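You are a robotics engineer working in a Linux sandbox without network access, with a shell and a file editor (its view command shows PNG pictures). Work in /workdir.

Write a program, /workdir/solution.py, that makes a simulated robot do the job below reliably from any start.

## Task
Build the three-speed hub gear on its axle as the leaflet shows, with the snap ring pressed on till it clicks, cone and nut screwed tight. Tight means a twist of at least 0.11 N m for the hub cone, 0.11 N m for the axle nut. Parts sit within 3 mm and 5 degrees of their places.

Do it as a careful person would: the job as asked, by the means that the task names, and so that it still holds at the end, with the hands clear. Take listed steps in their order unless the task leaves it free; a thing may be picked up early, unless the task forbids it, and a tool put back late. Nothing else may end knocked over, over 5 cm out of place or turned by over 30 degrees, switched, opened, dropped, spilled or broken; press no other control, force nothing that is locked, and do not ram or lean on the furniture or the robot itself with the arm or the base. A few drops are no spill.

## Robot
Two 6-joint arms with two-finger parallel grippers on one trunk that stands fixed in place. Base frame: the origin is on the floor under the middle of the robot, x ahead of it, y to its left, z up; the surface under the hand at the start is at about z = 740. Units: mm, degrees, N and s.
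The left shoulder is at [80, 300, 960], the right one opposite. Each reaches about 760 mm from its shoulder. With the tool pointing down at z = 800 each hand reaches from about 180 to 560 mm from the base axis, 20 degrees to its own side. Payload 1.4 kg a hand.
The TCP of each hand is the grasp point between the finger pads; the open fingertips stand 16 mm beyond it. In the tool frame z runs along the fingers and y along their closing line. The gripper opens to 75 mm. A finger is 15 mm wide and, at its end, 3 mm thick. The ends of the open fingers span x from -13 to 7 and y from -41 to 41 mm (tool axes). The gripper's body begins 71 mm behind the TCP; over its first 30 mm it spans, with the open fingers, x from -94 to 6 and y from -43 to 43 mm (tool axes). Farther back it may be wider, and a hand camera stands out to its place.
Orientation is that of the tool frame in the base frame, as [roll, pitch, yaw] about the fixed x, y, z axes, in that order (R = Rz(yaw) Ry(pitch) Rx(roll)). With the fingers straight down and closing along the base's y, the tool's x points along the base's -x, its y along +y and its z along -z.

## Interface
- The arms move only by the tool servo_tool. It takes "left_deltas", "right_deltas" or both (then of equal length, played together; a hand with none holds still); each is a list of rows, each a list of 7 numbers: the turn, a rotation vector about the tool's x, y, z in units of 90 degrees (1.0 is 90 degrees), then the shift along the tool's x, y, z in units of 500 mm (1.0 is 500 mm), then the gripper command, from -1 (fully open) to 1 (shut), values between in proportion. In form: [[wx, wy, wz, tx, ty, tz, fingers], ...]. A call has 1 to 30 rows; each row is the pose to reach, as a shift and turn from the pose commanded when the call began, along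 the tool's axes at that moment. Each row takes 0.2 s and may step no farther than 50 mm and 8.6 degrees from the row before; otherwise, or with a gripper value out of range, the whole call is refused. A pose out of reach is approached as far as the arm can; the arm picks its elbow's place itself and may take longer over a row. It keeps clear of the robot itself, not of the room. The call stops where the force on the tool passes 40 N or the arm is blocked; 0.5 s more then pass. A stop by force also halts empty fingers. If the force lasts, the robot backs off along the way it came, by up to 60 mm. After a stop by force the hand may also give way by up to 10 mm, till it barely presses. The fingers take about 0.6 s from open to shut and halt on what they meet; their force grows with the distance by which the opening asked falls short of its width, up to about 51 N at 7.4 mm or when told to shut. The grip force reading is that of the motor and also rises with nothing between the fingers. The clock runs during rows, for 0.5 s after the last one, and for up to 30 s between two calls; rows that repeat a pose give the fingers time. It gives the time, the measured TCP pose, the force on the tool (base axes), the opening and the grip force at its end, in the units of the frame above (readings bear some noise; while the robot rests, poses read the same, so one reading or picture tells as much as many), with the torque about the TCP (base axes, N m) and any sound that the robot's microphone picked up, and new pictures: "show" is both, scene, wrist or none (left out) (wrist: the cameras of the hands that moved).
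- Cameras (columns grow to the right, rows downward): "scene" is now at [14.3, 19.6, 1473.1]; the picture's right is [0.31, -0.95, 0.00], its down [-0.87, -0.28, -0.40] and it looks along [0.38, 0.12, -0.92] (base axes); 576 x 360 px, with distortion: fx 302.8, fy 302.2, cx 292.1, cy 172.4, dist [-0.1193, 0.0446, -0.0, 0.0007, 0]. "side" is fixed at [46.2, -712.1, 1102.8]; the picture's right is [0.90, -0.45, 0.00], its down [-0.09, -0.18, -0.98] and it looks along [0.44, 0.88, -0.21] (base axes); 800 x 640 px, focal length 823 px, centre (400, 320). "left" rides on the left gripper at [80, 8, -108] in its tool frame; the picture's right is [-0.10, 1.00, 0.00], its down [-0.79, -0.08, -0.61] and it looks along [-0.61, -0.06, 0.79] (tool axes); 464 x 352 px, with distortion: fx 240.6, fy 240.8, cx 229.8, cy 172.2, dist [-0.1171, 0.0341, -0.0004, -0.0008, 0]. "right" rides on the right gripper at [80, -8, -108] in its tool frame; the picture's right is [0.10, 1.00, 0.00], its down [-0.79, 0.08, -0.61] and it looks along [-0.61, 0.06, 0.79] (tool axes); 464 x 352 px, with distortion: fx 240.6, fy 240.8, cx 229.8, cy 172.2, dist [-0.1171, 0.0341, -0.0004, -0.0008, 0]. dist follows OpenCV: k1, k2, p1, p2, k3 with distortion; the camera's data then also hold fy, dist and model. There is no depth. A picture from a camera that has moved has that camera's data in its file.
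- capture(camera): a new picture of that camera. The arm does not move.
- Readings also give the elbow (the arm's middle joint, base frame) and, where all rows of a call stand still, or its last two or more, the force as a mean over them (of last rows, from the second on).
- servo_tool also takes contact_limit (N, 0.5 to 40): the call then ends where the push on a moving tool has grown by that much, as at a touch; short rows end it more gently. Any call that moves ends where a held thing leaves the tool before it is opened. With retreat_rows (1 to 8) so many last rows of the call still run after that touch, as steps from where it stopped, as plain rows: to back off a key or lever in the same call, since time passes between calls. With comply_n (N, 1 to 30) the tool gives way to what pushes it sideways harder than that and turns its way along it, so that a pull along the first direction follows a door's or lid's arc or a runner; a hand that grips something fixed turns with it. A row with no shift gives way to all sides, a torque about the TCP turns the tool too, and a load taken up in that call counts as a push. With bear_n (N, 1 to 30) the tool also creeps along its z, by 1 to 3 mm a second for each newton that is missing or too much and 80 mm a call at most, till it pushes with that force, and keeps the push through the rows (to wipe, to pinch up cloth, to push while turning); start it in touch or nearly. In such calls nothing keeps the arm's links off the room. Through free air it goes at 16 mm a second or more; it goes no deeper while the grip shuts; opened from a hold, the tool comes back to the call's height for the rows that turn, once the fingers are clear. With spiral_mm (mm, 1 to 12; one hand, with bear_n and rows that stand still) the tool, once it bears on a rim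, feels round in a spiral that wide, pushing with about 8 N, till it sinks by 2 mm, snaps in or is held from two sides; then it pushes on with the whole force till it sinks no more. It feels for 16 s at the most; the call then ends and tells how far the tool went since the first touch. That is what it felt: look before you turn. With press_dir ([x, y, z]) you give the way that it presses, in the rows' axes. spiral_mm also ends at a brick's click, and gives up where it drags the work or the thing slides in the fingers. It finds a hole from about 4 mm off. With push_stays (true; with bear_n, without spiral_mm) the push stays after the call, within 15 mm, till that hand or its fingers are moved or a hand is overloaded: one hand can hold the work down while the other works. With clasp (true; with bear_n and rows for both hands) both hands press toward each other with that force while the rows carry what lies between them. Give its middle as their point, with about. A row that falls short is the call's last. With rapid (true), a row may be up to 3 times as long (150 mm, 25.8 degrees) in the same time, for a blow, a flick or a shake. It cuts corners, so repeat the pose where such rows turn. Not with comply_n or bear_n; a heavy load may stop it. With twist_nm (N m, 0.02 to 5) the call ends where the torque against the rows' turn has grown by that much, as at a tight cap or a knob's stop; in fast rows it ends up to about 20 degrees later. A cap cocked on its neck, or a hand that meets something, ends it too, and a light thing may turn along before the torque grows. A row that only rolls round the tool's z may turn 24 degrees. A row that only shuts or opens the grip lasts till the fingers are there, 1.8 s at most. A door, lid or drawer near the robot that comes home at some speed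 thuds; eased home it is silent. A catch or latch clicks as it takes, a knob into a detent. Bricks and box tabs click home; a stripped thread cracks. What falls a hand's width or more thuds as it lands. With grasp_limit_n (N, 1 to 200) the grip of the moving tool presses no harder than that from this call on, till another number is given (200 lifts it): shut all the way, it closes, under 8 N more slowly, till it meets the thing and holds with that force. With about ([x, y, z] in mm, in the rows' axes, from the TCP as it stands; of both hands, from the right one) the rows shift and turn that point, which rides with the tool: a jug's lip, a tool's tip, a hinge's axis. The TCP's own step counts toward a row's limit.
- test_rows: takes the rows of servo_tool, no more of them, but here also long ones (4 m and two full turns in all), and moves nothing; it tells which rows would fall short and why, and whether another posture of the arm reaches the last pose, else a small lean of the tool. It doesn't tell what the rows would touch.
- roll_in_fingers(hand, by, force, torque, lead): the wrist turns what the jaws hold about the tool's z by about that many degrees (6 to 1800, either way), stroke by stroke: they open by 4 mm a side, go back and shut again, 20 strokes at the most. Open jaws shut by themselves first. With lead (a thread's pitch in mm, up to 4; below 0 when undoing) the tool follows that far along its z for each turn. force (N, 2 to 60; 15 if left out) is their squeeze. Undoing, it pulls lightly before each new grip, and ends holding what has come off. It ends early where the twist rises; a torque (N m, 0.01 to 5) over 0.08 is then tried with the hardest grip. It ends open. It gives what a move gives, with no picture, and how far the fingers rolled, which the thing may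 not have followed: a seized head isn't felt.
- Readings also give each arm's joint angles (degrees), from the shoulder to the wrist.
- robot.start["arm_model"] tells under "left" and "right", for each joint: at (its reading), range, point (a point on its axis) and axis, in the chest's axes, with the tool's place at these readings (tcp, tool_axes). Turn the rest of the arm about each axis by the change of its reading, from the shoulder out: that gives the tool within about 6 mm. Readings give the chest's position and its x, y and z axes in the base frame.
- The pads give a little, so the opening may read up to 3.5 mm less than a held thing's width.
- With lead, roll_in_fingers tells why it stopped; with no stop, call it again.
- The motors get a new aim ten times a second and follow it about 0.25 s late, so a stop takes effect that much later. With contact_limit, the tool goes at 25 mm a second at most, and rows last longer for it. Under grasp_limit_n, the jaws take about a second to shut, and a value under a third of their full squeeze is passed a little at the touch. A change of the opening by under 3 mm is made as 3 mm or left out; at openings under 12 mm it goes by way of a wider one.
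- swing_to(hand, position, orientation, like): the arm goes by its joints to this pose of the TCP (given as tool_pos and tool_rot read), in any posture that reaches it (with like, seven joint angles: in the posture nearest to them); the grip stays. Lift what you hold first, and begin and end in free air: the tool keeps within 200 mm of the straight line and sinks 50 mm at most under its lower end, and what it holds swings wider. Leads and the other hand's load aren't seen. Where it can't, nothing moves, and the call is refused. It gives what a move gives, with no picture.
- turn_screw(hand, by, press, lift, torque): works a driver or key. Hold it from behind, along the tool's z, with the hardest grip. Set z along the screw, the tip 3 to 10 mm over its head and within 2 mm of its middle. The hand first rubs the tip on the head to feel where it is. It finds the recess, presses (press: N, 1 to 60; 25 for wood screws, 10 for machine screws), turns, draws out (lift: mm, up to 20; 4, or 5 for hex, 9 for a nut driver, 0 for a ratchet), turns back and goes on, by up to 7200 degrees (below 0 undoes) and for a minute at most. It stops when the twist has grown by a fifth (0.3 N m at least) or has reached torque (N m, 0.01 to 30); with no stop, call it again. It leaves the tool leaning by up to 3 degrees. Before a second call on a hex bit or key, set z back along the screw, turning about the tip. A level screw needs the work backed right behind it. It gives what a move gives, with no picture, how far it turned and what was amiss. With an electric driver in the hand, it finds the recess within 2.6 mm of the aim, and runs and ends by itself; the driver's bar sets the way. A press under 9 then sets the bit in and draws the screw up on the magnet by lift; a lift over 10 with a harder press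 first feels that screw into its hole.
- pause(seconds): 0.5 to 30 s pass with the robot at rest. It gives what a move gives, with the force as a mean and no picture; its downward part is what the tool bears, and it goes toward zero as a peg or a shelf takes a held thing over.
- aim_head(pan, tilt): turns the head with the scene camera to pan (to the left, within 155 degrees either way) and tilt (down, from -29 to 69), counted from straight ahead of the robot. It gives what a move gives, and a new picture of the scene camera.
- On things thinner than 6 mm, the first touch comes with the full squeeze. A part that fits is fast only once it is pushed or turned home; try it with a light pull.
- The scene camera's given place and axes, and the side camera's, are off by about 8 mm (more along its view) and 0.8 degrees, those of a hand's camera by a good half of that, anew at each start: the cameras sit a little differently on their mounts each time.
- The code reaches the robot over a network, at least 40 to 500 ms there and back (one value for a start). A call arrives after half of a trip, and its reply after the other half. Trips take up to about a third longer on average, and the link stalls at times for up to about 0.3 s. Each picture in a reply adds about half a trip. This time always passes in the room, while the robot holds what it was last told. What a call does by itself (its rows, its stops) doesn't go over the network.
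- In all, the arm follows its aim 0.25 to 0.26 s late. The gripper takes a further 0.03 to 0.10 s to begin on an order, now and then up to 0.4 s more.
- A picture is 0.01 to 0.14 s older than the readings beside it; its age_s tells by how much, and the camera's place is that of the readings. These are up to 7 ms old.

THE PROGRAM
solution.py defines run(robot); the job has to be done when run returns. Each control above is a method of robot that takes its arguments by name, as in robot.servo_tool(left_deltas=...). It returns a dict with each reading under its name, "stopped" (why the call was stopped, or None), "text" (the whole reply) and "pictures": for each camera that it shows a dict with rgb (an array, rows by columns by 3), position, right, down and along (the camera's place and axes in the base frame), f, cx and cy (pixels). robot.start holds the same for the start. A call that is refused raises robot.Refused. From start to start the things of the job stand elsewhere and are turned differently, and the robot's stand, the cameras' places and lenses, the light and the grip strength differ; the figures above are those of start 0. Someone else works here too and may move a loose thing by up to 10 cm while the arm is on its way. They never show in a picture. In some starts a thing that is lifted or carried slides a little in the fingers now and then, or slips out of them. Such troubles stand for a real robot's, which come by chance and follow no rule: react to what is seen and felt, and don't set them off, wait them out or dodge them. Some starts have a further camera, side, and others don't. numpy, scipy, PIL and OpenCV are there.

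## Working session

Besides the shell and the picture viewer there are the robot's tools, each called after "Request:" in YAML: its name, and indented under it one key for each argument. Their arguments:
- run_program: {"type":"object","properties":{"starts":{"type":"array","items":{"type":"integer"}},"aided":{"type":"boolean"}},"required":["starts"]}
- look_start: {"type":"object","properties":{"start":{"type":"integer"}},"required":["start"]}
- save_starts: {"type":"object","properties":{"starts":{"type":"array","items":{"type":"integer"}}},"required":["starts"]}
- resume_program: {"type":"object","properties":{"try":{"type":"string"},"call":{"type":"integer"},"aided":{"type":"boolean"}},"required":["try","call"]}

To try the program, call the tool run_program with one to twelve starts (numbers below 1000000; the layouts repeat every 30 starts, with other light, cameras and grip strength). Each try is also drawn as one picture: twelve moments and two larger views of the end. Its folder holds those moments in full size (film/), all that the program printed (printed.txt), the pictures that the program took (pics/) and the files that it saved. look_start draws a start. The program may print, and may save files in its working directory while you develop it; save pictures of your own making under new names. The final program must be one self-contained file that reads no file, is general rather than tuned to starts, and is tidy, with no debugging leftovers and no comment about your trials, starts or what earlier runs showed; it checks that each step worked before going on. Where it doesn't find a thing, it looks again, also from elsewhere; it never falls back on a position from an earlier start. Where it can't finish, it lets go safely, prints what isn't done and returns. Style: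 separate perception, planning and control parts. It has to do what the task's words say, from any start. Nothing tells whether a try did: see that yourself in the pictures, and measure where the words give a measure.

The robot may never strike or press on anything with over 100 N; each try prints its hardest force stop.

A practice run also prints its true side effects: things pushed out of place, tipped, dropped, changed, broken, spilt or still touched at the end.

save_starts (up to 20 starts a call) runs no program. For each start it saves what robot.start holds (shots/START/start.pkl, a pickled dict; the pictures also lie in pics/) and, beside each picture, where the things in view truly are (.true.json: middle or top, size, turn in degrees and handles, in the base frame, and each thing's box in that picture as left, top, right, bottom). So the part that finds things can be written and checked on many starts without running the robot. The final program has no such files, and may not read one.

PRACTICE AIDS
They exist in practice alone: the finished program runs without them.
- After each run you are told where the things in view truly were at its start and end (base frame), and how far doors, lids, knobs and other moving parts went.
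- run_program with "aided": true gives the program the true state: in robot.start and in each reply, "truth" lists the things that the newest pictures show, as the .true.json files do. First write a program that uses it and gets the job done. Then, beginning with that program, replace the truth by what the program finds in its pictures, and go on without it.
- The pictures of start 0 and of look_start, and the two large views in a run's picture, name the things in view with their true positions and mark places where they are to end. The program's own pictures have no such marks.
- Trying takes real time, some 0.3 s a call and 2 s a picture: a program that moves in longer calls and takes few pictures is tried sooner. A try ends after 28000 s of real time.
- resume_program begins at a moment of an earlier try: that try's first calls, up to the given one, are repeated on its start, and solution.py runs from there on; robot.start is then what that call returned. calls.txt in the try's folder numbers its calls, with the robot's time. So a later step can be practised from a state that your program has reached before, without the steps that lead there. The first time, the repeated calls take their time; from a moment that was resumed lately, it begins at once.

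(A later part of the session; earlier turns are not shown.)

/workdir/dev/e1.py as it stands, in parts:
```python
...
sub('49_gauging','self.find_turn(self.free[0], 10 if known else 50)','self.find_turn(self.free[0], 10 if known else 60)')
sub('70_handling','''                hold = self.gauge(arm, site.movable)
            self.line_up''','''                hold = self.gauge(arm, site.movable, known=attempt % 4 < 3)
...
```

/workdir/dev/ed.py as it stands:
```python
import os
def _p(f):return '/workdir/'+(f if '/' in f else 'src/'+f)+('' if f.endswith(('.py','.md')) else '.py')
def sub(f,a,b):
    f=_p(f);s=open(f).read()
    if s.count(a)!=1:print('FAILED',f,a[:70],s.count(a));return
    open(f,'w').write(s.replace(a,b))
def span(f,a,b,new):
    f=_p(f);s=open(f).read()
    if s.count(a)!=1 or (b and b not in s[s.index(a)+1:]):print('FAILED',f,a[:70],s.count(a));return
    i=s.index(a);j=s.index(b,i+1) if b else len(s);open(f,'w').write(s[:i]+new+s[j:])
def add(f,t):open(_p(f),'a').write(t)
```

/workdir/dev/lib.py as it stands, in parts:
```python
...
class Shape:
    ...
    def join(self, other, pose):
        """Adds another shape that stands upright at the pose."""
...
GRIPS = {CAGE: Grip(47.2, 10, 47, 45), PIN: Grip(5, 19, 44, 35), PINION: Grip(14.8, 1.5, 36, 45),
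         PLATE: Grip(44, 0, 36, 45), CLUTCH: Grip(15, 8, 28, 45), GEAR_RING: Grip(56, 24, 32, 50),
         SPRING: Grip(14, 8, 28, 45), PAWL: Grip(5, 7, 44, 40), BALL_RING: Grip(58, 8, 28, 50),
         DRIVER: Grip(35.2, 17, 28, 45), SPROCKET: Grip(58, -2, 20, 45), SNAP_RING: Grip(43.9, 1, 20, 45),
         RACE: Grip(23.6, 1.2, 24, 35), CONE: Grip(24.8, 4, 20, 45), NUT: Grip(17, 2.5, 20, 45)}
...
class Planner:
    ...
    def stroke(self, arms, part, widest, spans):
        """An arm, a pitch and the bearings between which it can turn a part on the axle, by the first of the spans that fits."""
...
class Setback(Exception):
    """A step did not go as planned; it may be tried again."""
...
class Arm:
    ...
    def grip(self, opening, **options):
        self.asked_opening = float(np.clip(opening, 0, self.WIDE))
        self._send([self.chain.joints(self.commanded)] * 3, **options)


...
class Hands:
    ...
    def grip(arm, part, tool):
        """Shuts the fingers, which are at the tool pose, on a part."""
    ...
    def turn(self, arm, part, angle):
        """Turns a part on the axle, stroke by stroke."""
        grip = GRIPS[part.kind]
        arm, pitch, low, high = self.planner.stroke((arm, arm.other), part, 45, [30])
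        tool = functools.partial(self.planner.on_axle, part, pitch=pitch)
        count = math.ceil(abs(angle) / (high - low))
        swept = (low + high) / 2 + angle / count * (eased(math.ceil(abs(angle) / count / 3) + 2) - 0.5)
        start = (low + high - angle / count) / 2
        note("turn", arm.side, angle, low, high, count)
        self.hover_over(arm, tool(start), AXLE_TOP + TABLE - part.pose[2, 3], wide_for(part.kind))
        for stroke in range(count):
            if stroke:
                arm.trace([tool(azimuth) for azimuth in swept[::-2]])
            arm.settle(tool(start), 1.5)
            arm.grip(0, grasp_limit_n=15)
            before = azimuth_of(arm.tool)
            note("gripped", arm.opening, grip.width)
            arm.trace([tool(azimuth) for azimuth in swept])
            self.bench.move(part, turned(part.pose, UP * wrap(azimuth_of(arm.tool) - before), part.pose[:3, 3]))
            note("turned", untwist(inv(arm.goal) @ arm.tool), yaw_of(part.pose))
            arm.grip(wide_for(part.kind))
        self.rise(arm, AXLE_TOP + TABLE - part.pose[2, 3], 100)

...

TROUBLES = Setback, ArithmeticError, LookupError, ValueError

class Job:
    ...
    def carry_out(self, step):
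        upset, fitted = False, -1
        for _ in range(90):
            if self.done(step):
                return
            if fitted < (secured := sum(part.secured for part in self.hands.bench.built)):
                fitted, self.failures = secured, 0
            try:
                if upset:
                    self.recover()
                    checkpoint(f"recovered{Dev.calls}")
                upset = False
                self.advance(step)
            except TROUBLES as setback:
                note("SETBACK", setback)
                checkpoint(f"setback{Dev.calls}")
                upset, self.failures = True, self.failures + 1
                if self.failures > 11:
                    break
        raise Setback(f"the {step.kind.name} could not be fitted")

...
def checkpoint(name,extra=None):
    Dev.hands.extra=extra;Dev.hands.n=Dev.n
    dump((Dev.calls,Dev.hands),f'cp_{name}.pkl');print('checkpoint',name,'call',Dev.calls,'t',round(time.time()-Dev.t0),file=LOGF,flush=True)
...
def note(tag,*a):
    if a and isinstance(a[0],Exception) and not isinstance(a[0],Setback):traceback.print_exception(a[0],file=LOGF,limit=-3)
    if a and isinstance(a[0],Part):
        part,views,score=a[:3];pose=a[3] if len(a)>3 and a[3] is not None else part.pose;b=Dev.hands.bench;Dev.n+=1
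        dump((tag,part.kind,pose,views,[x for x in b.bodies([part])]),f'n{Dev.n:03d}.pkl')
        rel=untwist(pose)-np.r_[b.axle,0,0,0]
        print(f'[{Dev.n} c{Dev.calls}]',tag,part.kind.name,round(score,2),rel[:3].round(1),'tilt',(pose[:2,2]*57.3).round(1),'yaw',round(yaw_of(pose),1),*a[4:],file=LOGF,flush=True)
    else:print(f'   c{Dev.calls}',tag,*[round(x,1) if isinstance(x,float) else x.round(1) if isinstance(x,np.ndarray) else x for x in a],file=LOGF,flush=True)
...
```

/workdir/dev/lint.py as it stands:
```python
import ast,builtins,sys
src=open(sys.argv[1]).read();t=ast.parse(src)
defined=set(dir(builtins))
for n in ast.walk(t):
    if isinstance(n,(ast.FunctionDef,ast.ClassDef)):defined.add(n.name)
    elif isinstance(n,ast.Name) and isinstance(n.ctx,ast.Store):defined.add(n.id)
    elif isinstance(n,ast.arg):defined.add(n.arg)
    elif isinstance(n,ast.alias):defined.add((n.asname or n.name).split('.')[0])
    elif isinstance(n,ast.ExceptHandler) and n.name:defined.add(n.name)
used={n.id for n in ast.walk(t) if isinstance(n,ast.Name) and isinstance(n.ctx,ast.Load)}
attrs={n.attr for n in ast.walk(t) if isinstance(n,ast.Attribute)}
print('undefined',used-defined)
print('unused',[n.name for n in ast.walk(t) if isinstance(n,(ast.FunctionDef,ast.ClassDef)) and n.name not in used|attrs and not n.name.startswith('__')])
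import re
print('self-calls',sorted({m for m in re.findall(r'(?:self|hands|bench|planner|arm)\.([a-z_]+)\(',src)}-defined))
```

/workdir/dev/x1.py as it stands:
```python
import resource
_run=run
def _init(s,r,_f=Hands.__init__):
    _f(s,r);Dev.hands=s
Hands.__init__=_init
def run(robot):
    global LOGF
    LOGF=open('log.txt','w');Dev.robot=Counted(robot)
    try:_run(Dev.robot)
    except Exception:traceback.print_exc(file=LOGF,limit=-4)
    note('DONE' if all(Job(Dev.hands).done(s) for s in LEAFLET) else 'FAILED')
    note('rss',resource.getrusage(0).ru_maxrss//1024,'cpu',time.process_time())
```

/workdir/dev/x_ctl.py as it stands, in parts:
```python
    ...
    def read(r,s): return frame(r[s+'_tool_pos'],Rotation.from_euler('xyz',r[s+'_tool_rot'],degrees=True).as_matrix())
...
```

```bash
cd /workdir; cat src/47_finding.py src/48_survey.py
```

```text
# ---------------------------------------------------------------------------
# Perception: finding things on the bench
# ---------------------------------------------------------------------------

def enclosing(points):
    """Middle, length, width and heading of the least rectangle round points on the bench."""
    middle, (length, width), yaw = cv2.minAreaRect(points[:, :2].astype(np.float32))
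    return (np.r_[middle, TABLE], length, width, yaw) if length > width else (np.r_[middle, TABLE], width, length, yaw + 90)


def sight(view, shape, pose, doubt, others=()):
    """Fits a large shape to one view whose camera may be off by doubt millimetres at the shape."""
    points = view.edges(shape, pose, others)[0]
    if doubt > 2 and len(points):
        middle = points.mean(0)
        distance = norm(apply(pose, middle) - view.pose[:3, 3])
        pose = slid(view, pose, match(view, shape, pose, doubt * view.focal[0] / distance, others)[0], middle)
    view.slack = 0.01
    reaches = (6, 5, 4, 3, 2, 2) if doubt > 2 else (3, 2, 2)
    return fit(shape, pose, spread(doubt, doubt / 4), [view], others, reaches)


def is_steel_blue(contrast):
    return (contrast[..., 1] > 0.13) & (contrast[..., 1] > contrast[..., 0] + 0.03) & (contrast[..., 2] < -0.15)


def is_wood(contrast):
    return (contrast[..., 0] > 0.25) & (contrast[..., 1] < 0.05)


def find_fixture(views):
    """The view and the fit that show best the fixture on which most views agree."""
    found = []
    for view in views:
        for pixels in blobs(is_steel_blue(view.contrast) & view.clear, 300):
            middle, length, width, yaw = enclosing(view.on_level(pixels[::5], TABLE + 7))
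            if 70 < length < 145 and 45 < width < 115:
                guesses = [upright(middle, yaw + turn) for turn in range(0, 180, 10)]
                guess = max(guesses, key=lambda pose: match(view, FIXTURE, pose, 12, step=3)[1])
                found.append((view, sight(view, FIXTURE, guess, 12)))
    merits = np.array([max(0, one.score - 0.6) * one.samples for _, one in found])
    if not merits.any():
        raise Setback("the axle was not found")
    places = np.array([one.pose[:2, 3] for _, one in found])
    agreed = (np.linalg.norm(places[:, None] - places, axis=2) < 60) @ merits
    return found[np.argmax(merits * (agreed > 0.6 * agreed.max()))]


class Grid:
    """Cells that cover the bench within the arms' reach."""

    STEP = 4.0
    CELLS = np.stack(np.meshgrid(np.arange(60, 860, STEP), np.arange(-760, 760, STEP), indexing="ij"), -1)

    @classmethod
    def votes(cls, views, masks, z):
        """For each cell at the level z, how many views have it in their mask, and how many see it at all."""
        coarse = cv2.resize(cls.CELLS, None, fx=0.2, fy=0.2, interpolation=cv2.INTER_AREA)
        points = np.c_[coarse.reshape(-1, 2), np.full(coarse.size // 2, z)]
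        counts = np.zeros((*cls.CELLS.shape[:2], 2))
        for view, mask in zip(views, masks):
            seen = apply(inv(view.pose), points)
            pixels = np.where(seen[:, 2:] > 0.45 * np.linalg.norm(seen, axis=1)[:, None], view.pixels(seen), -1e4)
            pixels = cv2.resize(pixels.reshape(coarse.shape), cls.CELLS.shape[1::-1])
            both = np.dstack([mask & view.clear, view.clear]).astype(np.float32)
            counts += sample(both, pixels) * view.inside(pixels)[..., None]
        return counts[..., 0], counts[..., 1]

    @classmethod
    def points(cls, pixels):
        return cls.CELLS[pixels[:, 1], pixels[:, 0]]


def find_tray(views, shape):
    """The pose of the wooden tray that holds this job's flat parts."""
    wood, seen = Grid.votes(views, [is_wood(view.contrast) for view in views], TABLE + 10)
    best, pose = 0.0, None
    for cells in blobs(cv2.morphologyEx(np.uint8(wood > 0.5 * seen + 0.3), cv2.MORPH_OPEN, np.ones((5, 5))), 1200):
        middle, length, width, yaw = enclosing(Grid.points(cells))
        if length < 330 and width < 260:
            near = sorted(views, key=lambda view: -len(view.edges(TRAY, upright(middle, yaw + 90))[0]))[:4]
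            for guess in upright(middle, yaw + 90), upright(middle, yaw - 90):
                for one in (sight(view, shape, guess, 15) for view in near):
                    if one.score * one.samples > best and one.score > 0.3:
                        best, pose = one.score * one.samples, upright((*one.pose[:2, 3], TABLE), yaw_of(one.pose))
    if pose is None:
        raise Setback("the tray was not found")
    return pose


def calibrate_on(calibration, views, landmark, shape, doubts, least):
    """Adds the sightings of a landmark to the calibration, view by view."""
    left = list(views)
    for doubt in doubts:
        for view in list(left):
            place = calibration.places[landmark]
            if len(view.update().edges(shape, place)[0]) > 120:
                found = sight(view, shape, place, doubt)
                if found.score > least and found.samples > 100:
                    calibration.add(view, landmark, found)
                    calibration.solve(2, settled=doubt < 10)
                    left.remove(view)
    for view in views:
        view.update()


def calibrate(bodies, views):
    """Finds the fixture and the tray, and with them the arms' errors."""
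    calibration, tray = Calibration(bodies), loaded_tray()
    first, found = find_fixture(views)
    calibration.add(first, FIXTURE, found)
    calibration.solve(settled=False)
    calibrate_on(calibration, [view for view in views if view is not first], FIXTURE, FIXTURE, (40, 25), 0.62)
    calibration.places[TRAY] = find_tray([view.update() for view in views], tray)
    calibrate_on(calibration, views, TRAY, tray, (12,), 0.45)
    for landmark, shape, least in (FIXTURE, FIXTURE, 0.6), (TRAY, tray, 0.45):
        calibration.sightings = [one for one in calibration.sightings if one.landmark is not landmark]
        calibrate_on(calibration, views, landmark, shape, (5,), least)
    return calibration


def refine(calibration, views):
    """Adds views from close by to the calibration."""
    for view in views:
        view.attention = np.float32(view.clear)
    for landmark, shape, least in (FIXTURE, FIXTURE, 0.55), (TRAY, loaded_tray(), 0.5):
        before = list(calibration.sightings)
        for doubts in (10, 5), (3,):
            calibration.sightings = list(before)
            calibrate_on(calibration, views, landmark, shape, doubts, least)


class Part:
    """A part on the bench. While it is at its place on the tray, home is its pose there; it is doubted once it was missed."""

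    def __init__(self, kind, pose, home=None):
        self.kind, self.pose, self.home = kind, pose, home
        self.carrier = self.site = None
        self.doubted = self.secured = False
        self.moves = 0

    @property
    def middle(self):
        return apply(self.pose, UP * self.kind.height / 2)

    @property
    def body(self):
        return self.kind.shape, self.pose

    @property
    def carriers(self):
        return [] if self.carrier is None else [self.carrier, *self.carrier.carriers]

    @property
    def seated(self):
        return abs(self.pose[2, 3] - TABLE - self.site.step.home) < 1.6 and tilt_of(self.pose) < 4.5

    @property
    def toppled(self):
        return bool(tilt_of(self.pose) > 45)

    @property
    def lying(self):
        """Whether it has toppled on to its side rather than its head."""
        return bool(45 < tilt_of(self.pose) < 150)


def laid(kind, spot, azimuth, tilt):
    """The pose of a part that rests on a spot, tipped toward the azimuth."""
    pose = upright((0, 0, 0), azimuth + 90) @ frame((0, 0, 0), rot((tilt, 0, 0))) @ upright(-UP * kind.height / 2, 45 * (kind is CLUTCH))
    return shifted(pose, spot - UP * apply(pose, np.concatenate(kind.shape.hulls))[:, 2].min())


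def settled(kind, pose):
    """The pose in which a part comes to rest that is let go on the bench."""
    spot = np.r_[apply(pose, UP * kind.height / 2)[:2], TABLE]
    tilt = min([0, *TOPPLED.get(kind, ())], key=lambda tilt: abs(tilt - tilt_of(pose)))
    return laid(kind, spot, heading(pose[:3, 2]), tilt) if tilt else upright(spot, yaw_of(pose))


def telling_turns(kind, step):
    """The turns about its axis that change a part's outline."""
    return np.arange(0, kind.period if kind.period and not kind.marks else 1, 7 if kind.flat else step)


def rests(kind, spot, fallen=False):
    """The poses in which a part may rest on a spot, grouped by their tilt; a steady part topples only by a fall."""
    groups = [[upright(spot, yaw) for yaw in telling_turns(kind, 22.5)]]
    for tilt in TOPPLED.get(kind, ()) if fallen or kind in UNSTEADY else ():
        azimuths = telling_turns(kind, 22.5) if tilt == 180 else np.arange(0, 180 if kind in (*REVERSIBLE, PAWL) else 360, 22.5)
        groups.append([laid(kind, spot, azimuth, tilt) for azimuth in azimuths])
    return groups


def leanings(pose):
    """The pose, and the same as it may lean on something."""
    tilts = [0 * UP] + [tilt * direction(azimuth) for tilt in (13, 26) for azimuth in np.arange(0, 360, 45) + tilt]
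    return [turned(pose, tilt, pose[:3, 3]) for tilt in tilts]


def imprint(view, kind, pose):
    """Mask of the pixels that a part covers, without those that show through a flat part's bore."""
    mask = silhouette(view, [(kind.shape, pose)])
    return mask & ~silhouette(view, [(BORES[kind], pose)]) if kind.flat else mask


def colour_match(colour, contrast):
    """How well (0 to 1) the mean tints of a patch suit a colour."""
    red, blue, light = contrast
    margins = {BRASS: [-0.22 - blue], BLUE: [blue - red - 0.2],
               DARK: [-0.3 - light, 0.24 - blue + red, blue + 0.2], SILVER: [light + 0.45, 0.24 - blue + red, blue + 0.15]}
    return float(np.clip(0.65 + 4 * min(margins[colour]), 0.1, 1))


class Backdrop:
    """A view in which the bench, the bare tray and the fixture's base count as background."""

    def __init__(self, view, fixture, tray, known):
        self.view = view
        self.foreign = np.clip(2.2 * stands_out(view.contrast) - 0.8, 0, 1)
        self.free = view.clear & ~silhouette(view, [*known, (FIXTURE_FITTINGS, fixture), (TRAY_FITTINGS, tray)], 3)
        for base, scale in ((TRAY, tray), (0.25, 0.5, 1.1)), ((FIXTURE_BASE, fixture), (0.3, 0.3, 1.4)):
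            cover = silhouette(view, [base], 1) & self.free
            if cover.sum() > 100:
                usual = np.median(view.contrast[cover], axis=0)
                unlike = np.clip(2 * np.linalg.norm((view.contrast - usual) / scale, axis=2) - 1, 0, 1)
                self.foreign = np.where(cover, np.minimum(unlike, self.foreign), self.foreign)
                self.free &= ~cover | (cv2.erode(np.uint8(cover), np.ones((5, 5))) > 0) | (view.contrast[..., 2] < -0.8)
        self.gain = np.float32((2 * self.foreign - 1) * self.free)

    def shows(self, point, free):
        pixel = self.view.project(point)[0]
        return (self.view.inside(pixel, 8) and sample(np.uint8(free) * 255, pixel + ngon(4, 6)[None]).mean() > 110
                and not PEDESTAL.hides(point[None], self.view.pose[:3, 3], 5)[0])

    def covers(self, kind, pose, shifts):
        """For each shift in pixels, how much (about 1 at best) of a foreign patch a part covers, less the plain ground."""
        pixels = np.argwhere(imprint(self.view, kind, pose))[:, ::-1]
        if not len(pixels) or kind.colour == SILVER:
            return np.zeros(len(shifts))
        area = 2 * kind.radius * max(kind.height, 1.3 * kind.radius) * self.view.scale(pose) ** 2
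        return sample(self.gain, pixels[::1 + len(pixels) // 200] + shifts[:, None]).mean(1) * len(pixels) / area

    def match(self, kind, pose, doubt, others=(), step=1.5):
        """The pose slid along its level, by doubt at most, to where the edges and the colours suit it best, and its merit."""
        shifts, full = pixel_grid(doubt * self.view.scale(pose), step), 0.25 * kind.edge_count * min(1, self.view.scale(pose))
        merit = merits(self.view, kind.shape, pose, shifts, others, full) + 0.12 + COVER * self.covers(kind, pose, shifts)
        return slid(self.view, pose, shifts[merit.argmax()]), merit.max()

    def likeness(self, kind, pose):
        """How well (0 to 1) a part explains the patch that it covers."""
        left, top = np.maximum(self.view.project(pose[:3, 3])[0].astype(int) - 110, 0)
        window = np.s_[top:top + 220, left:left + 220]
        inside = np.float32(imprint(self.view, kind, pose)[window])
        near = (cv2.dilate(inside, np.ones((7, 7))) > 0) & self.free[window]
        if (inside * near).sum() < max(4, 0.5 * inside.sum()):
            return 0.0
        seen, expected = self.foreign[window][near], cv2.GaussianBlur(inside, (0, 0), 0.7)[near]
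        missing = np.maximum(expected - seen, 0).sum() * (0.25 if kind.colour == SILVER else 1)
        shared = np.minimum(seen, expected)
        overlap = shared.sum() / (seen.sum() + missing + 1e-6)
        tint = shared ** 3 @ self.view.contrast[window][near] / ((shared ** 3).sum() + 1e-6)
        return overlap ** 2 * colour_match(kind.colour, tint)

    def patches(self):
        """The small foreign patches: their middle pixels, their widths as angles, and their tints."""
        for pixels in blobs((self.foreign > 0.6) & self.free, 7):
            ground = self.view.on_level(pixels, TABLE)
            ahead = ground.mean(0) - self.view.pose[:3, 3]
            depth, width = np.ptp(ground @ rot(UP * heading(ahead)), axis=0)[:2]
            if width < 90 and depth < 150 and norm(ahead) < 640:
                yield pixels.mean(0), width / norm(ahead), self.view.contrast[pixels[:, 1], pixels[:, 0]].mean(0)


COVER = 0.5


def seek_resting(kind, poses, backdrops, doubt, others=(), step=1.5):
    """Slides each of the poses into place in each view; gives the places and merits of the one that suits best."""
    return max(([one.match(kind, pose, doubt, others, step) for one in backdrops] for pose in poses), key=lambda found: sum(merit for _, merit in found))


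def support(spot, fixture, tray):
    """The height of what a part on the spot would stand on."""
    for shape, pose, height in (TRAY, tray, 20), (TRAY, tray, 16), (TRAY, tray, 10), (FIXTURE_BASE, fixture, 7.25):
        point = np.r_[apply(inv(pose), spot)[:2], height - 0.5]
        if shape.hides(point[None], point + 100 * UP + 1e-3, 0)[0]:
            return TABLE + height
    return TABLE


def spots(kind, patches, fixture, tray):
    """Where patches of a kind's size and colour lie on the bench."""
    seeds = []
    for view, (pixel, angle, tint) in patches:
        level = support(view.on_level(pixel, TABLE + 9 + kind.shows_at)[0], fixture, tray)
        spot = view.on_level(pixel, level + kind.shows_at)[0]
        distance = norm(spot - view.pose[:3, 3])
        if 0.7 * kind.radius - 5 < angle * distance / 2 < max(kind.radius, 0.4 * kind.height) + 6 and colour_match(kind.colour, tint) > 0.25:
            seeds.append([*spot[:2], level, 1 / distance])
    seeds = np.reshape(seeds, (-1, 4))
    while len(seeds):
        close = np.linalg.norm(seeds[:, None, :2] - seeds[:, :2], axis=2) < 9 + 0.4 * kind.radius
        members = close[np.argmax(close @ seeds[:, 3])]
        yield np.median(seeds[members, :3], axis=0)
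        seeds = seeds[~members]


def crossing(eyes, points, weights):
    """The point that lies nearest to the lines of sight through some points, and not far from those points."""
    across = [weight * (1.01 * np.eye(3) - np.outer(ray, ray)) for ray, weight in zip(map(unit, np.subtract(points, eyes)), weights)]
    return np.linalg.solve(sum(across), sum(map(np.matmul, across, points)))


def appraise(kind, poses, backdrops, leaning):
    """How well a part in the likeliest of some poses suits the views, and that part."""
    scores, places, tilt = [], [], 0.1 + 5 * leaning
    for one, (start, _) in zip(backdrops, seek_resting(kind, poses, backdrops, 6 + (0.4 if leaning else 0.2) * kind.radius, step=1 + leaning / 2)):
        one.view.slack = 0.01
        found = fit(kind.shape, start, spread((2, 2, tilt), (tilt, tilt, 8), start), [one.view], reaches=(2, 2))
        scores.append(one.likeness(kind, found.pose) * found.score)
        places.append(found.pose[:3, 3])
    weights = np.square(scores) + 1e-9
    place = crossing([one.view.pose[:3, 3] for one in backdrops], places, weights) if leaning else np.average(places, 0, weights)
    return sum(sorted(scores)[-3:]) / (min(3, len(scores)) + 0.3), Part(kind, frame(place, start[:3, :3]))


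def identify(kind, spot, backdrops, fallen):
    """How well a part of the kind, resting near the spot, suits the nearest views, and that part."""
    backdrops = sorted(backdrops, key=lambda one: norm(one.view.pose[:3, 3] - spot))
    near = list(itertools.islice((one for one in backdrops if one.shows(spot + kind.shows_at * UP, one.free)), 4))
    if not near:
        return 0.0, None
    groups = rests(kind, spot, fallen)
    found = [appraise(kind, poses, near, False) for poses in (groups if fallen else [sum(groups, [])])]
    if fallen and kind.flat and found[0][0] > 0.012:
        score, part = appraise(kind, [one for pose in groups[0] for one in leanings(raised(pose, 5))], near, True)
        found.append((0.8 * score, part))
    return max(found, key=lambda one: one[0])


def scour(kind, backdrops, tray, known):
    """The part on the tray whose edges show best, with its score: for those that take on the wood's colour."""
    best, steps, others = (0.0, None), np.arange(-13.1, 14, 1.75), [(TRAY, tray), *known]
    offsets, pedestals = np.array(list(itertools.product(steps, steps, [0]))), cKDTree([pose[:2, 3] for one, pose in ON_TRAY if one.flat])
    for middle in itertools.product(range(-62, 80, 28), range(-112, 113, 28)):
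        cells = offsets + (*middle, 16 if middle[0] < -48 else 10)
        from_edges = np.min([82 - np.abs(cells[:, 0]), 120 - np.abs(cells[:, 1]), np.abs(np.abs(cells[:, 0] + 62) - 14)], axis=0)
        free = (from_edges > 7 * (kind is PIN)) & (pedestals.query(cells[:, :2])[0] > 8 + kind.radius / 2)
        cells = apply(tray, cells)
        spot = cells.mean(0)
        backdrops = sorted(backdrops, key=lambda one: norm(one.view.pose[:3, 3] - spot))
        near = list(itertools.islice((one.view for one in backdrops if one.shows(spot, one.view.clear)), 4))
        for pose in rests(kind, spot)[-1] * (len(near) > 1):
            full = 0.3 * len(kind.shape.edges(np.array([200, 0, 200]))[0])
            merit = free * sum(merits(view, kind.shape, pose, view.project(cells) - view.project(spot), others, full) for view in near)
            best = max(best, (merit.max() / (len(near) + 0.5) * (0.5 if kind is PIN else 0.8), Part(kind, shifted(pose, cells[merit.argmax()] - spot))), key=lambda one: one[0])
    return best


def within_reach(point):
    return min(norm(point[:2] - (60, side)) for side in (300, -300)) < 720 and abs(point[1]) < 680


def find_parts(views, kinds, fixture, tray, known, falls):
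    """Guesses at where parts of the kinds are, each with its score; those that fell are not far from where they did."""
    def likelihood(part):
        from_axle, from_fall = (norm((part.middle - point)[:2]) for point in (fixture[:3, 3], falls.get(part.kind, part.middle)))
        return np.interp(from_axle, (460, 560), (1, 0.3)) * np.interp(from_fall, (150, 330), (1, 0.4))

    backdrops = [Backdrop(view, fixture, tray, known) for view in views]
    patches = [(one.view, patch) for one in backdrops for patch in one.patches()]
    guesses = [identify(kind, spot, backdrops, kind in falls) for kind in kinds for spot in spots(kind, patches, fixture, tray) if within_reach(spot)]
    guesses += [scour(kind, backdrops, tray, known) for kind in kinds if kind in (PIN, RACE)]
    return [(score * likelihood(part), part) for score, part in guesses if part]


def choose_parts(guesses, wanted):
    """The likeliest guesses that do not overlap, as many of each kind as are wanted."""
    chosen = []
    for score, part in sorted(guesses, key=lambda guess: -guess[0]):
        if (sum(other.kind is part.kind for other in chosen) < wanted[part.kind] and
                all(norm((part.middle - other.middle)[:2]) > 0.7 * (part.kind.radius + other.kind.radius) for other in chosen)):
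            note("stock", part.kind.name, score, part.middle, tilt_of(part.pose), yaw_of(part.pose))
            chosen.append(part)
            yield score, part


def find_clutter(views, known):
    """Points on the outside of whatever else stands on the bench, and the cells that lie well within the bare bench."""
    foreign = [(stands_out(view.contrast) > 0.5) & ~silhouette(view, known, 5) for view in views]
    votes, seen = Grid.votes(views, foreign, TABLE)
    bench = cv2.morphologyEx(np.uint8(seen - votes > 0.7 * seen + 0.4), cv2.MORPH_OPEN, np.ones((7, 7)))
    standing = cv2.fillConvexPoly(np.zeros_like(bench), cv2.convexHull(cv2.findNonZero(bench)), 1)
    standing = cv2.erode(standing, np.ones((7, 7)), borderValue=0) & np.uint8(votes > 0.9)
    points = []
    for z in np.arange(TABLE + 4, TABLE + 260, 10):
        votes, seen = Grid.votes(views, foreign, z) if z < TABLE + 160 else (votes, seen)
        above = cv2.morphologyEx(standing & np.uint8(seen - votes < 0.6 + 0.1 * seen), cv2.MORPH_OPEN, np.ones((2, 2)))
        outside = (standing > cv2.erode(above, np.ones((3, 3)))) & (z > TABLE + 4)
        points.append(np.c_[Grid.CELLS[outside], np.full(outside.sum(), z)])
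        standing = above
    return np.concatenate(points), Grid.CELLS[::7, ::7][cv2.erode(bench, np.ones((21, 21)))[::7, ::7] > 0]


class Bench:
    """What is known of the things on the bench."""

    def __init__(self, calibration):
        self.calibration = calibration
        self.fixture, self.tray = calibration.places[FIXTURE], calibration.places[TRAY]
        self.on_tray = [Part(kind, self.tray @ pose, pose) for kind, pose in ON_TRAY]
        self.loose, self.built = [], [Part(AXLE, self.fixture)]
        self.clutter, self.bare = np.zeros((0, 3)), np.zeros((0, 2))
        self.sought_in_vain, self.falls, self.others = [], {}, None

    @property
    def axle(self):
        return self.fixture[:3, 3]

    def bodies(self, without=()):
        return [(TRAY, self.tray)] + [part.body for part in self.on_tray + self.loose + self.built if part not in without]

    def riders(self, carrier):
        """The parts that turn with a part on the axle."""
        return [part for part in self.built if carrier in part.carriers]

    def move(self, part, pose):
        motion = pose @ inv(part.pose)
        for one in part, *self.riders(part):
            one.pose = motion @ one.pose

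    def sites(self, step):
        """The places of a step that are still empty."""
        sites = [Site(step, carrier, offset) for carrier in self.built if carrier.kind is step.carrier for offset in step.offsets]
        return [site for site in sites if all(norm((part.pose - site.seat())[:2, 3]) > 8 for part in self.built if part.kind is step.kind)]

    def build_in(self, part):
        site = part.site
        part.carrier = site.carrier if site.step.eccentric or site.step.period else None
        self.built.append(part)

    def true_up(self):
        """Sets the parts that sit in holes or slots exactly into them, so that errors do not add up."""
        for part in self.built[1:]:
            if part.site.step.eccentric:
                part.pose = part.site.seat(yaw_of(part.pose), part.site.step.home)

    @property
    def missing(self):
        """The parts of which it is not known where they are."""
        return PARTS_LIST - collections.Counter(part.kind for part in self.on_tray + self.loose + self.built if not part.doubted)

    def tray_shape(self, spacing):
        return loaded_tray([(part.kind, part.home) for part in self.on_tray], spacing)

    def follow_tray(self, views):
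        """Finds the tray anew, should it have been moved."""
        tray = find_tray(views, self.tray_shape(2.5))
        if norm(untwist(inv(self.tray) @ tray) * (1, 1, 1, 0, 0, 2)) > 6:
            self.tray = tray
            for part in self.on_tray:
                part.doubted = False
        for part in self.on_tray:
            part.pose = self.tray @ part.home

    def levels_under(self, part):
        """The heights of what lies under a part and close beside it."""
        offsets = np.r_[ngon(part.kind.radius + 4, 8), [(0, 0)]]
        return {support(part.middle + (*offset, 0), self.fixture, self.tray) for offset in offsets}

    def holds_up(self, points):
        """Whether the tray or the fixture keeps any of the points from getting down to its place."""
        return any(support(point, self.fixture, self.tray) > point[2] + 0.5 for point in points)

    def vacant(self, spot, part):
        """Whether no other loose part stands on the spot."""
        return all(norm((one.middle - spot)[:2]) > one.kind.radius + 5 for one in self.loose if one is not part)

    def may_lean(self, part):
        return bool(part.kind.flat and part.home is None and (len(self.levels_under(part)) > 1 or tilt_of(part.pose) > 4))

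    def lose(self, part, pose):
        """Takes a guess at where a part has come down that slipped from the fingers at about this pose."""
        self.falls[part.kind] = pose[:3, 3]
        if part.site and norm((pose - part.site.seat())[:2, 3]) < 8:
            part.pose = part.site.seat(yaw_of(part.pose))
            return self.build_in(part)
        if part.site or norm((pose - part.pose)[:2, 3]) > 20:
            part.pose = settled(part.kind, pose)
        part.doubted = True
        self.loose.append(part)

    def misses(self, part):
        """How often such a part was sought there in vain."""
        return sum(kind is part.kind and norm((middle - part.middle)[:2]) < 10 for kind, middle in self.sought_in_vain)

    def among_others(self, part):
        """Whether other things stood on a part's spot while all parts were known to be elsewhere."""
        return self.others is not None and self.others.query(part.middle[:2])[0] < part.kind.radius + 6

    def take_stock(self, views):
        """Finds the missing parts, and the clutter. A part that was missed once or twice may yet be where it was."""
        wanted, missed = self.missing, [part for part in self.on_tray + self.loose if part.doubted]
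        self.on_tray, self.loose = ([part for part in parts if not part.doubted] for parts in (self.on_tray, self.loose))
        self.sought_in_vain += [(part.kind, part.middle) for part in missed]
        known = [part.body for part in self.on_tray + self.loose + self.built[1:]]
        found = find_parts(views, wanted, self.fixture, self.tray, known, self.falls)
        found = [(score * (0.4 if self.among_others(part) else 1), part) for score, part in found]
        guesses = [(score * 0.6 ** self.misses(part), part) for score, part in found if score > 0.07 and self.misses(part) < 5]
        guesses += [(0.1 * 0.6 ** self.misses(part), Part(part.kind, part.pose)) for part in missed if self.misses(part) < 3]
        for score, part in choose_parts(guesses, wanted):
            if score > 0.2:
                self.clutter = self.clutter[np.linalg.norm((self.clutter - part.middle)[:, :2], axis=1) > part.kind.radius + 20]
            home = next((one.home for one in missed if one.kind is part.kind and norm((one.middle - part.middle)[:2]) < 10), None)
            if home is None or tilt_of(part.pose) > 8 or self.misses(part) > 1:
                self.loose.append(part)
            else:
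                self.on_tray.append(Part(part.kind, self.tray @ home, home))
        self.find_clutter(views)
        if self.others is None and not self.missing:
            self.others = cKDTree(self.clutter[:, :2])

    def find_clutter(self, views):
        """Adds what else the views show on the bench to the clutter."""
        clutter, self.bare = find_clutter(views, self.bodies())
        self.clutter = np.unique(np.r_[self.clutter, clutter], axis=0)
```

```bash
cd /workdir; cat > build.py <<'E'
#!/usr/bin/env python3
"""./build.py -> final solution.py; ./build.py x1.py -> with the development kit."""
import sys,glob,re
s=''.join(open(f).read() for f in sorted(glob.glob('/workdir/src/*.py'))).rstrip()+'\n'
kit='\n\n'+open('/workdir/dev/devkit.py').read()
open('/workdir/dev/lib.py','w').write(s+kit)
if sys.argv[1:]:s+=kit
else:s=re.sub(r'(?m)^ +(note|checkpoint|dump)\(.*\n','',s)
for f in sys.argv[1:]: s+='\n\n'+open('/workdir/dev/'+f).read()
compile(s,'solution.py','exec')
open('/workdir/solution.py','w').write(s)
E
cd dev; cat > e2.py <<'E'
from ed import *
sub('70_handling','''        grip = GRIPS[part.kind]
        arm, pitch, low, high = self.planner.stroke((arm''','''        arm, pitch, low, high = self.planner.stroke((arm''')
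sub('70_handling','note("gripped", arm.opening, grip.width)','note("gripped", arm.opening, GRIPS[part.kind].width)')
sub('80_job','''                note("SETBACK", setback)
                checkpoint(f"setback''','''                print(f"Setback at the {step.kind.name}: {setback}.")
                note("SETBACK", setback)
                checkpoint(f"setback''')
sub('80_job','''                note("SETBACK", setback)
        raise Setback("the fixture''','''                print(f"Setback while looking round: {setback}.")
                note("SETBACK", setback)
        raise Setback("the fixture''')
sub('80_job','TROUBLES = Setback, ArithmeticError, LookupError, ValueError','TROUBLES = Setback, ArithmeticError, LookupError, ValueError, RuntimeError, cv2.error')
E
./py e2.py; cd ..; ./build.py; cd dev; python lint.py ../solution.py; cat > lint2.py <<'E'
import ast,sys
t=ast.parse(open(sys.argv[1]).read())
allattr={n.attr for n in ast.walk(t) if isinstance(n,ast.Attribute) and isinstance(n.ctx,ast.Load)}
allnames={n.id for n in ast.walk(t) if isinstance(n,ast.Name) and isinstance(n.ctx,ast.Load)}
for f in ast.walk(t):
    if isinstance(f,ast.FunctionDef):
        st={n.id for n in ast.walk(f) if isinstance(n,ast.Name) and isinstance(n.ctx,ast.Store)}|{a.arg for a in f.args.args}
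        ld={n.id for n in ast.walk(f) if isinstance(n,ast.Name) and isinstance(n.ctx,ast.Load)}
        u=st-ld-{'_','self','cls'}
        if u:print(f.name,f.lineno,u)
print('attrs never read',{n.attr for n in ast.walk(t) if isinstance(n,ast.Attribute) and isinstance(n.ctx,ast.Store)}-allattr)
top=[n.id for s in t.body if isinstance(s,ast.Assign) for x in s.targets for n in ast.walk(x) if isinstance(n,ast.Name)]
print('globals never read',set(top)-allnames)
print('imports',[a.name for n in t.body if isinstance(n,(ast.Import,ast.ImportFrom)) for a in n.names if (a.asname or a.name) not in allnames])
E
python lint2.py ../solution.py; awk 'length>140' ../solution.py | wc -l; awk 'length>150{print FNR": "length}' ../solution.py | tr '\n' ' '; wc ../solution.py; grep -n "#" ../solution.py | grep -v "# -----"
```

```text
undefined set()
unused []
self-calls []
attrs never read {'calibration', '__doc__'}
globals never read set()
imports []
22
1317: 153 1394: 176 1831: 151 1919: 154 1962: 152 2051: 152 2196: 155   3036  18552 156591 ../solution.py
16:# Geometry: millimetres and degrees, poses as 4 x 4 matrices
138:# Kinematics
221:# Models of the things, in their own frames (z up, origin under the middle)
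516:# The leaflet
574:# Perception: fitting models to pictures
910:# Perception: where the hands and their cameras truly are
1039:# Perception: finding things on the bench
1567:# Perception: gauging parts at the axle with both hands' cameras
1791:# Planning: grasps, clear ways and places to watch from
2219:# Control: one arm
2419:# Control: taking parts and setting them down
2938:# Control: the job
```

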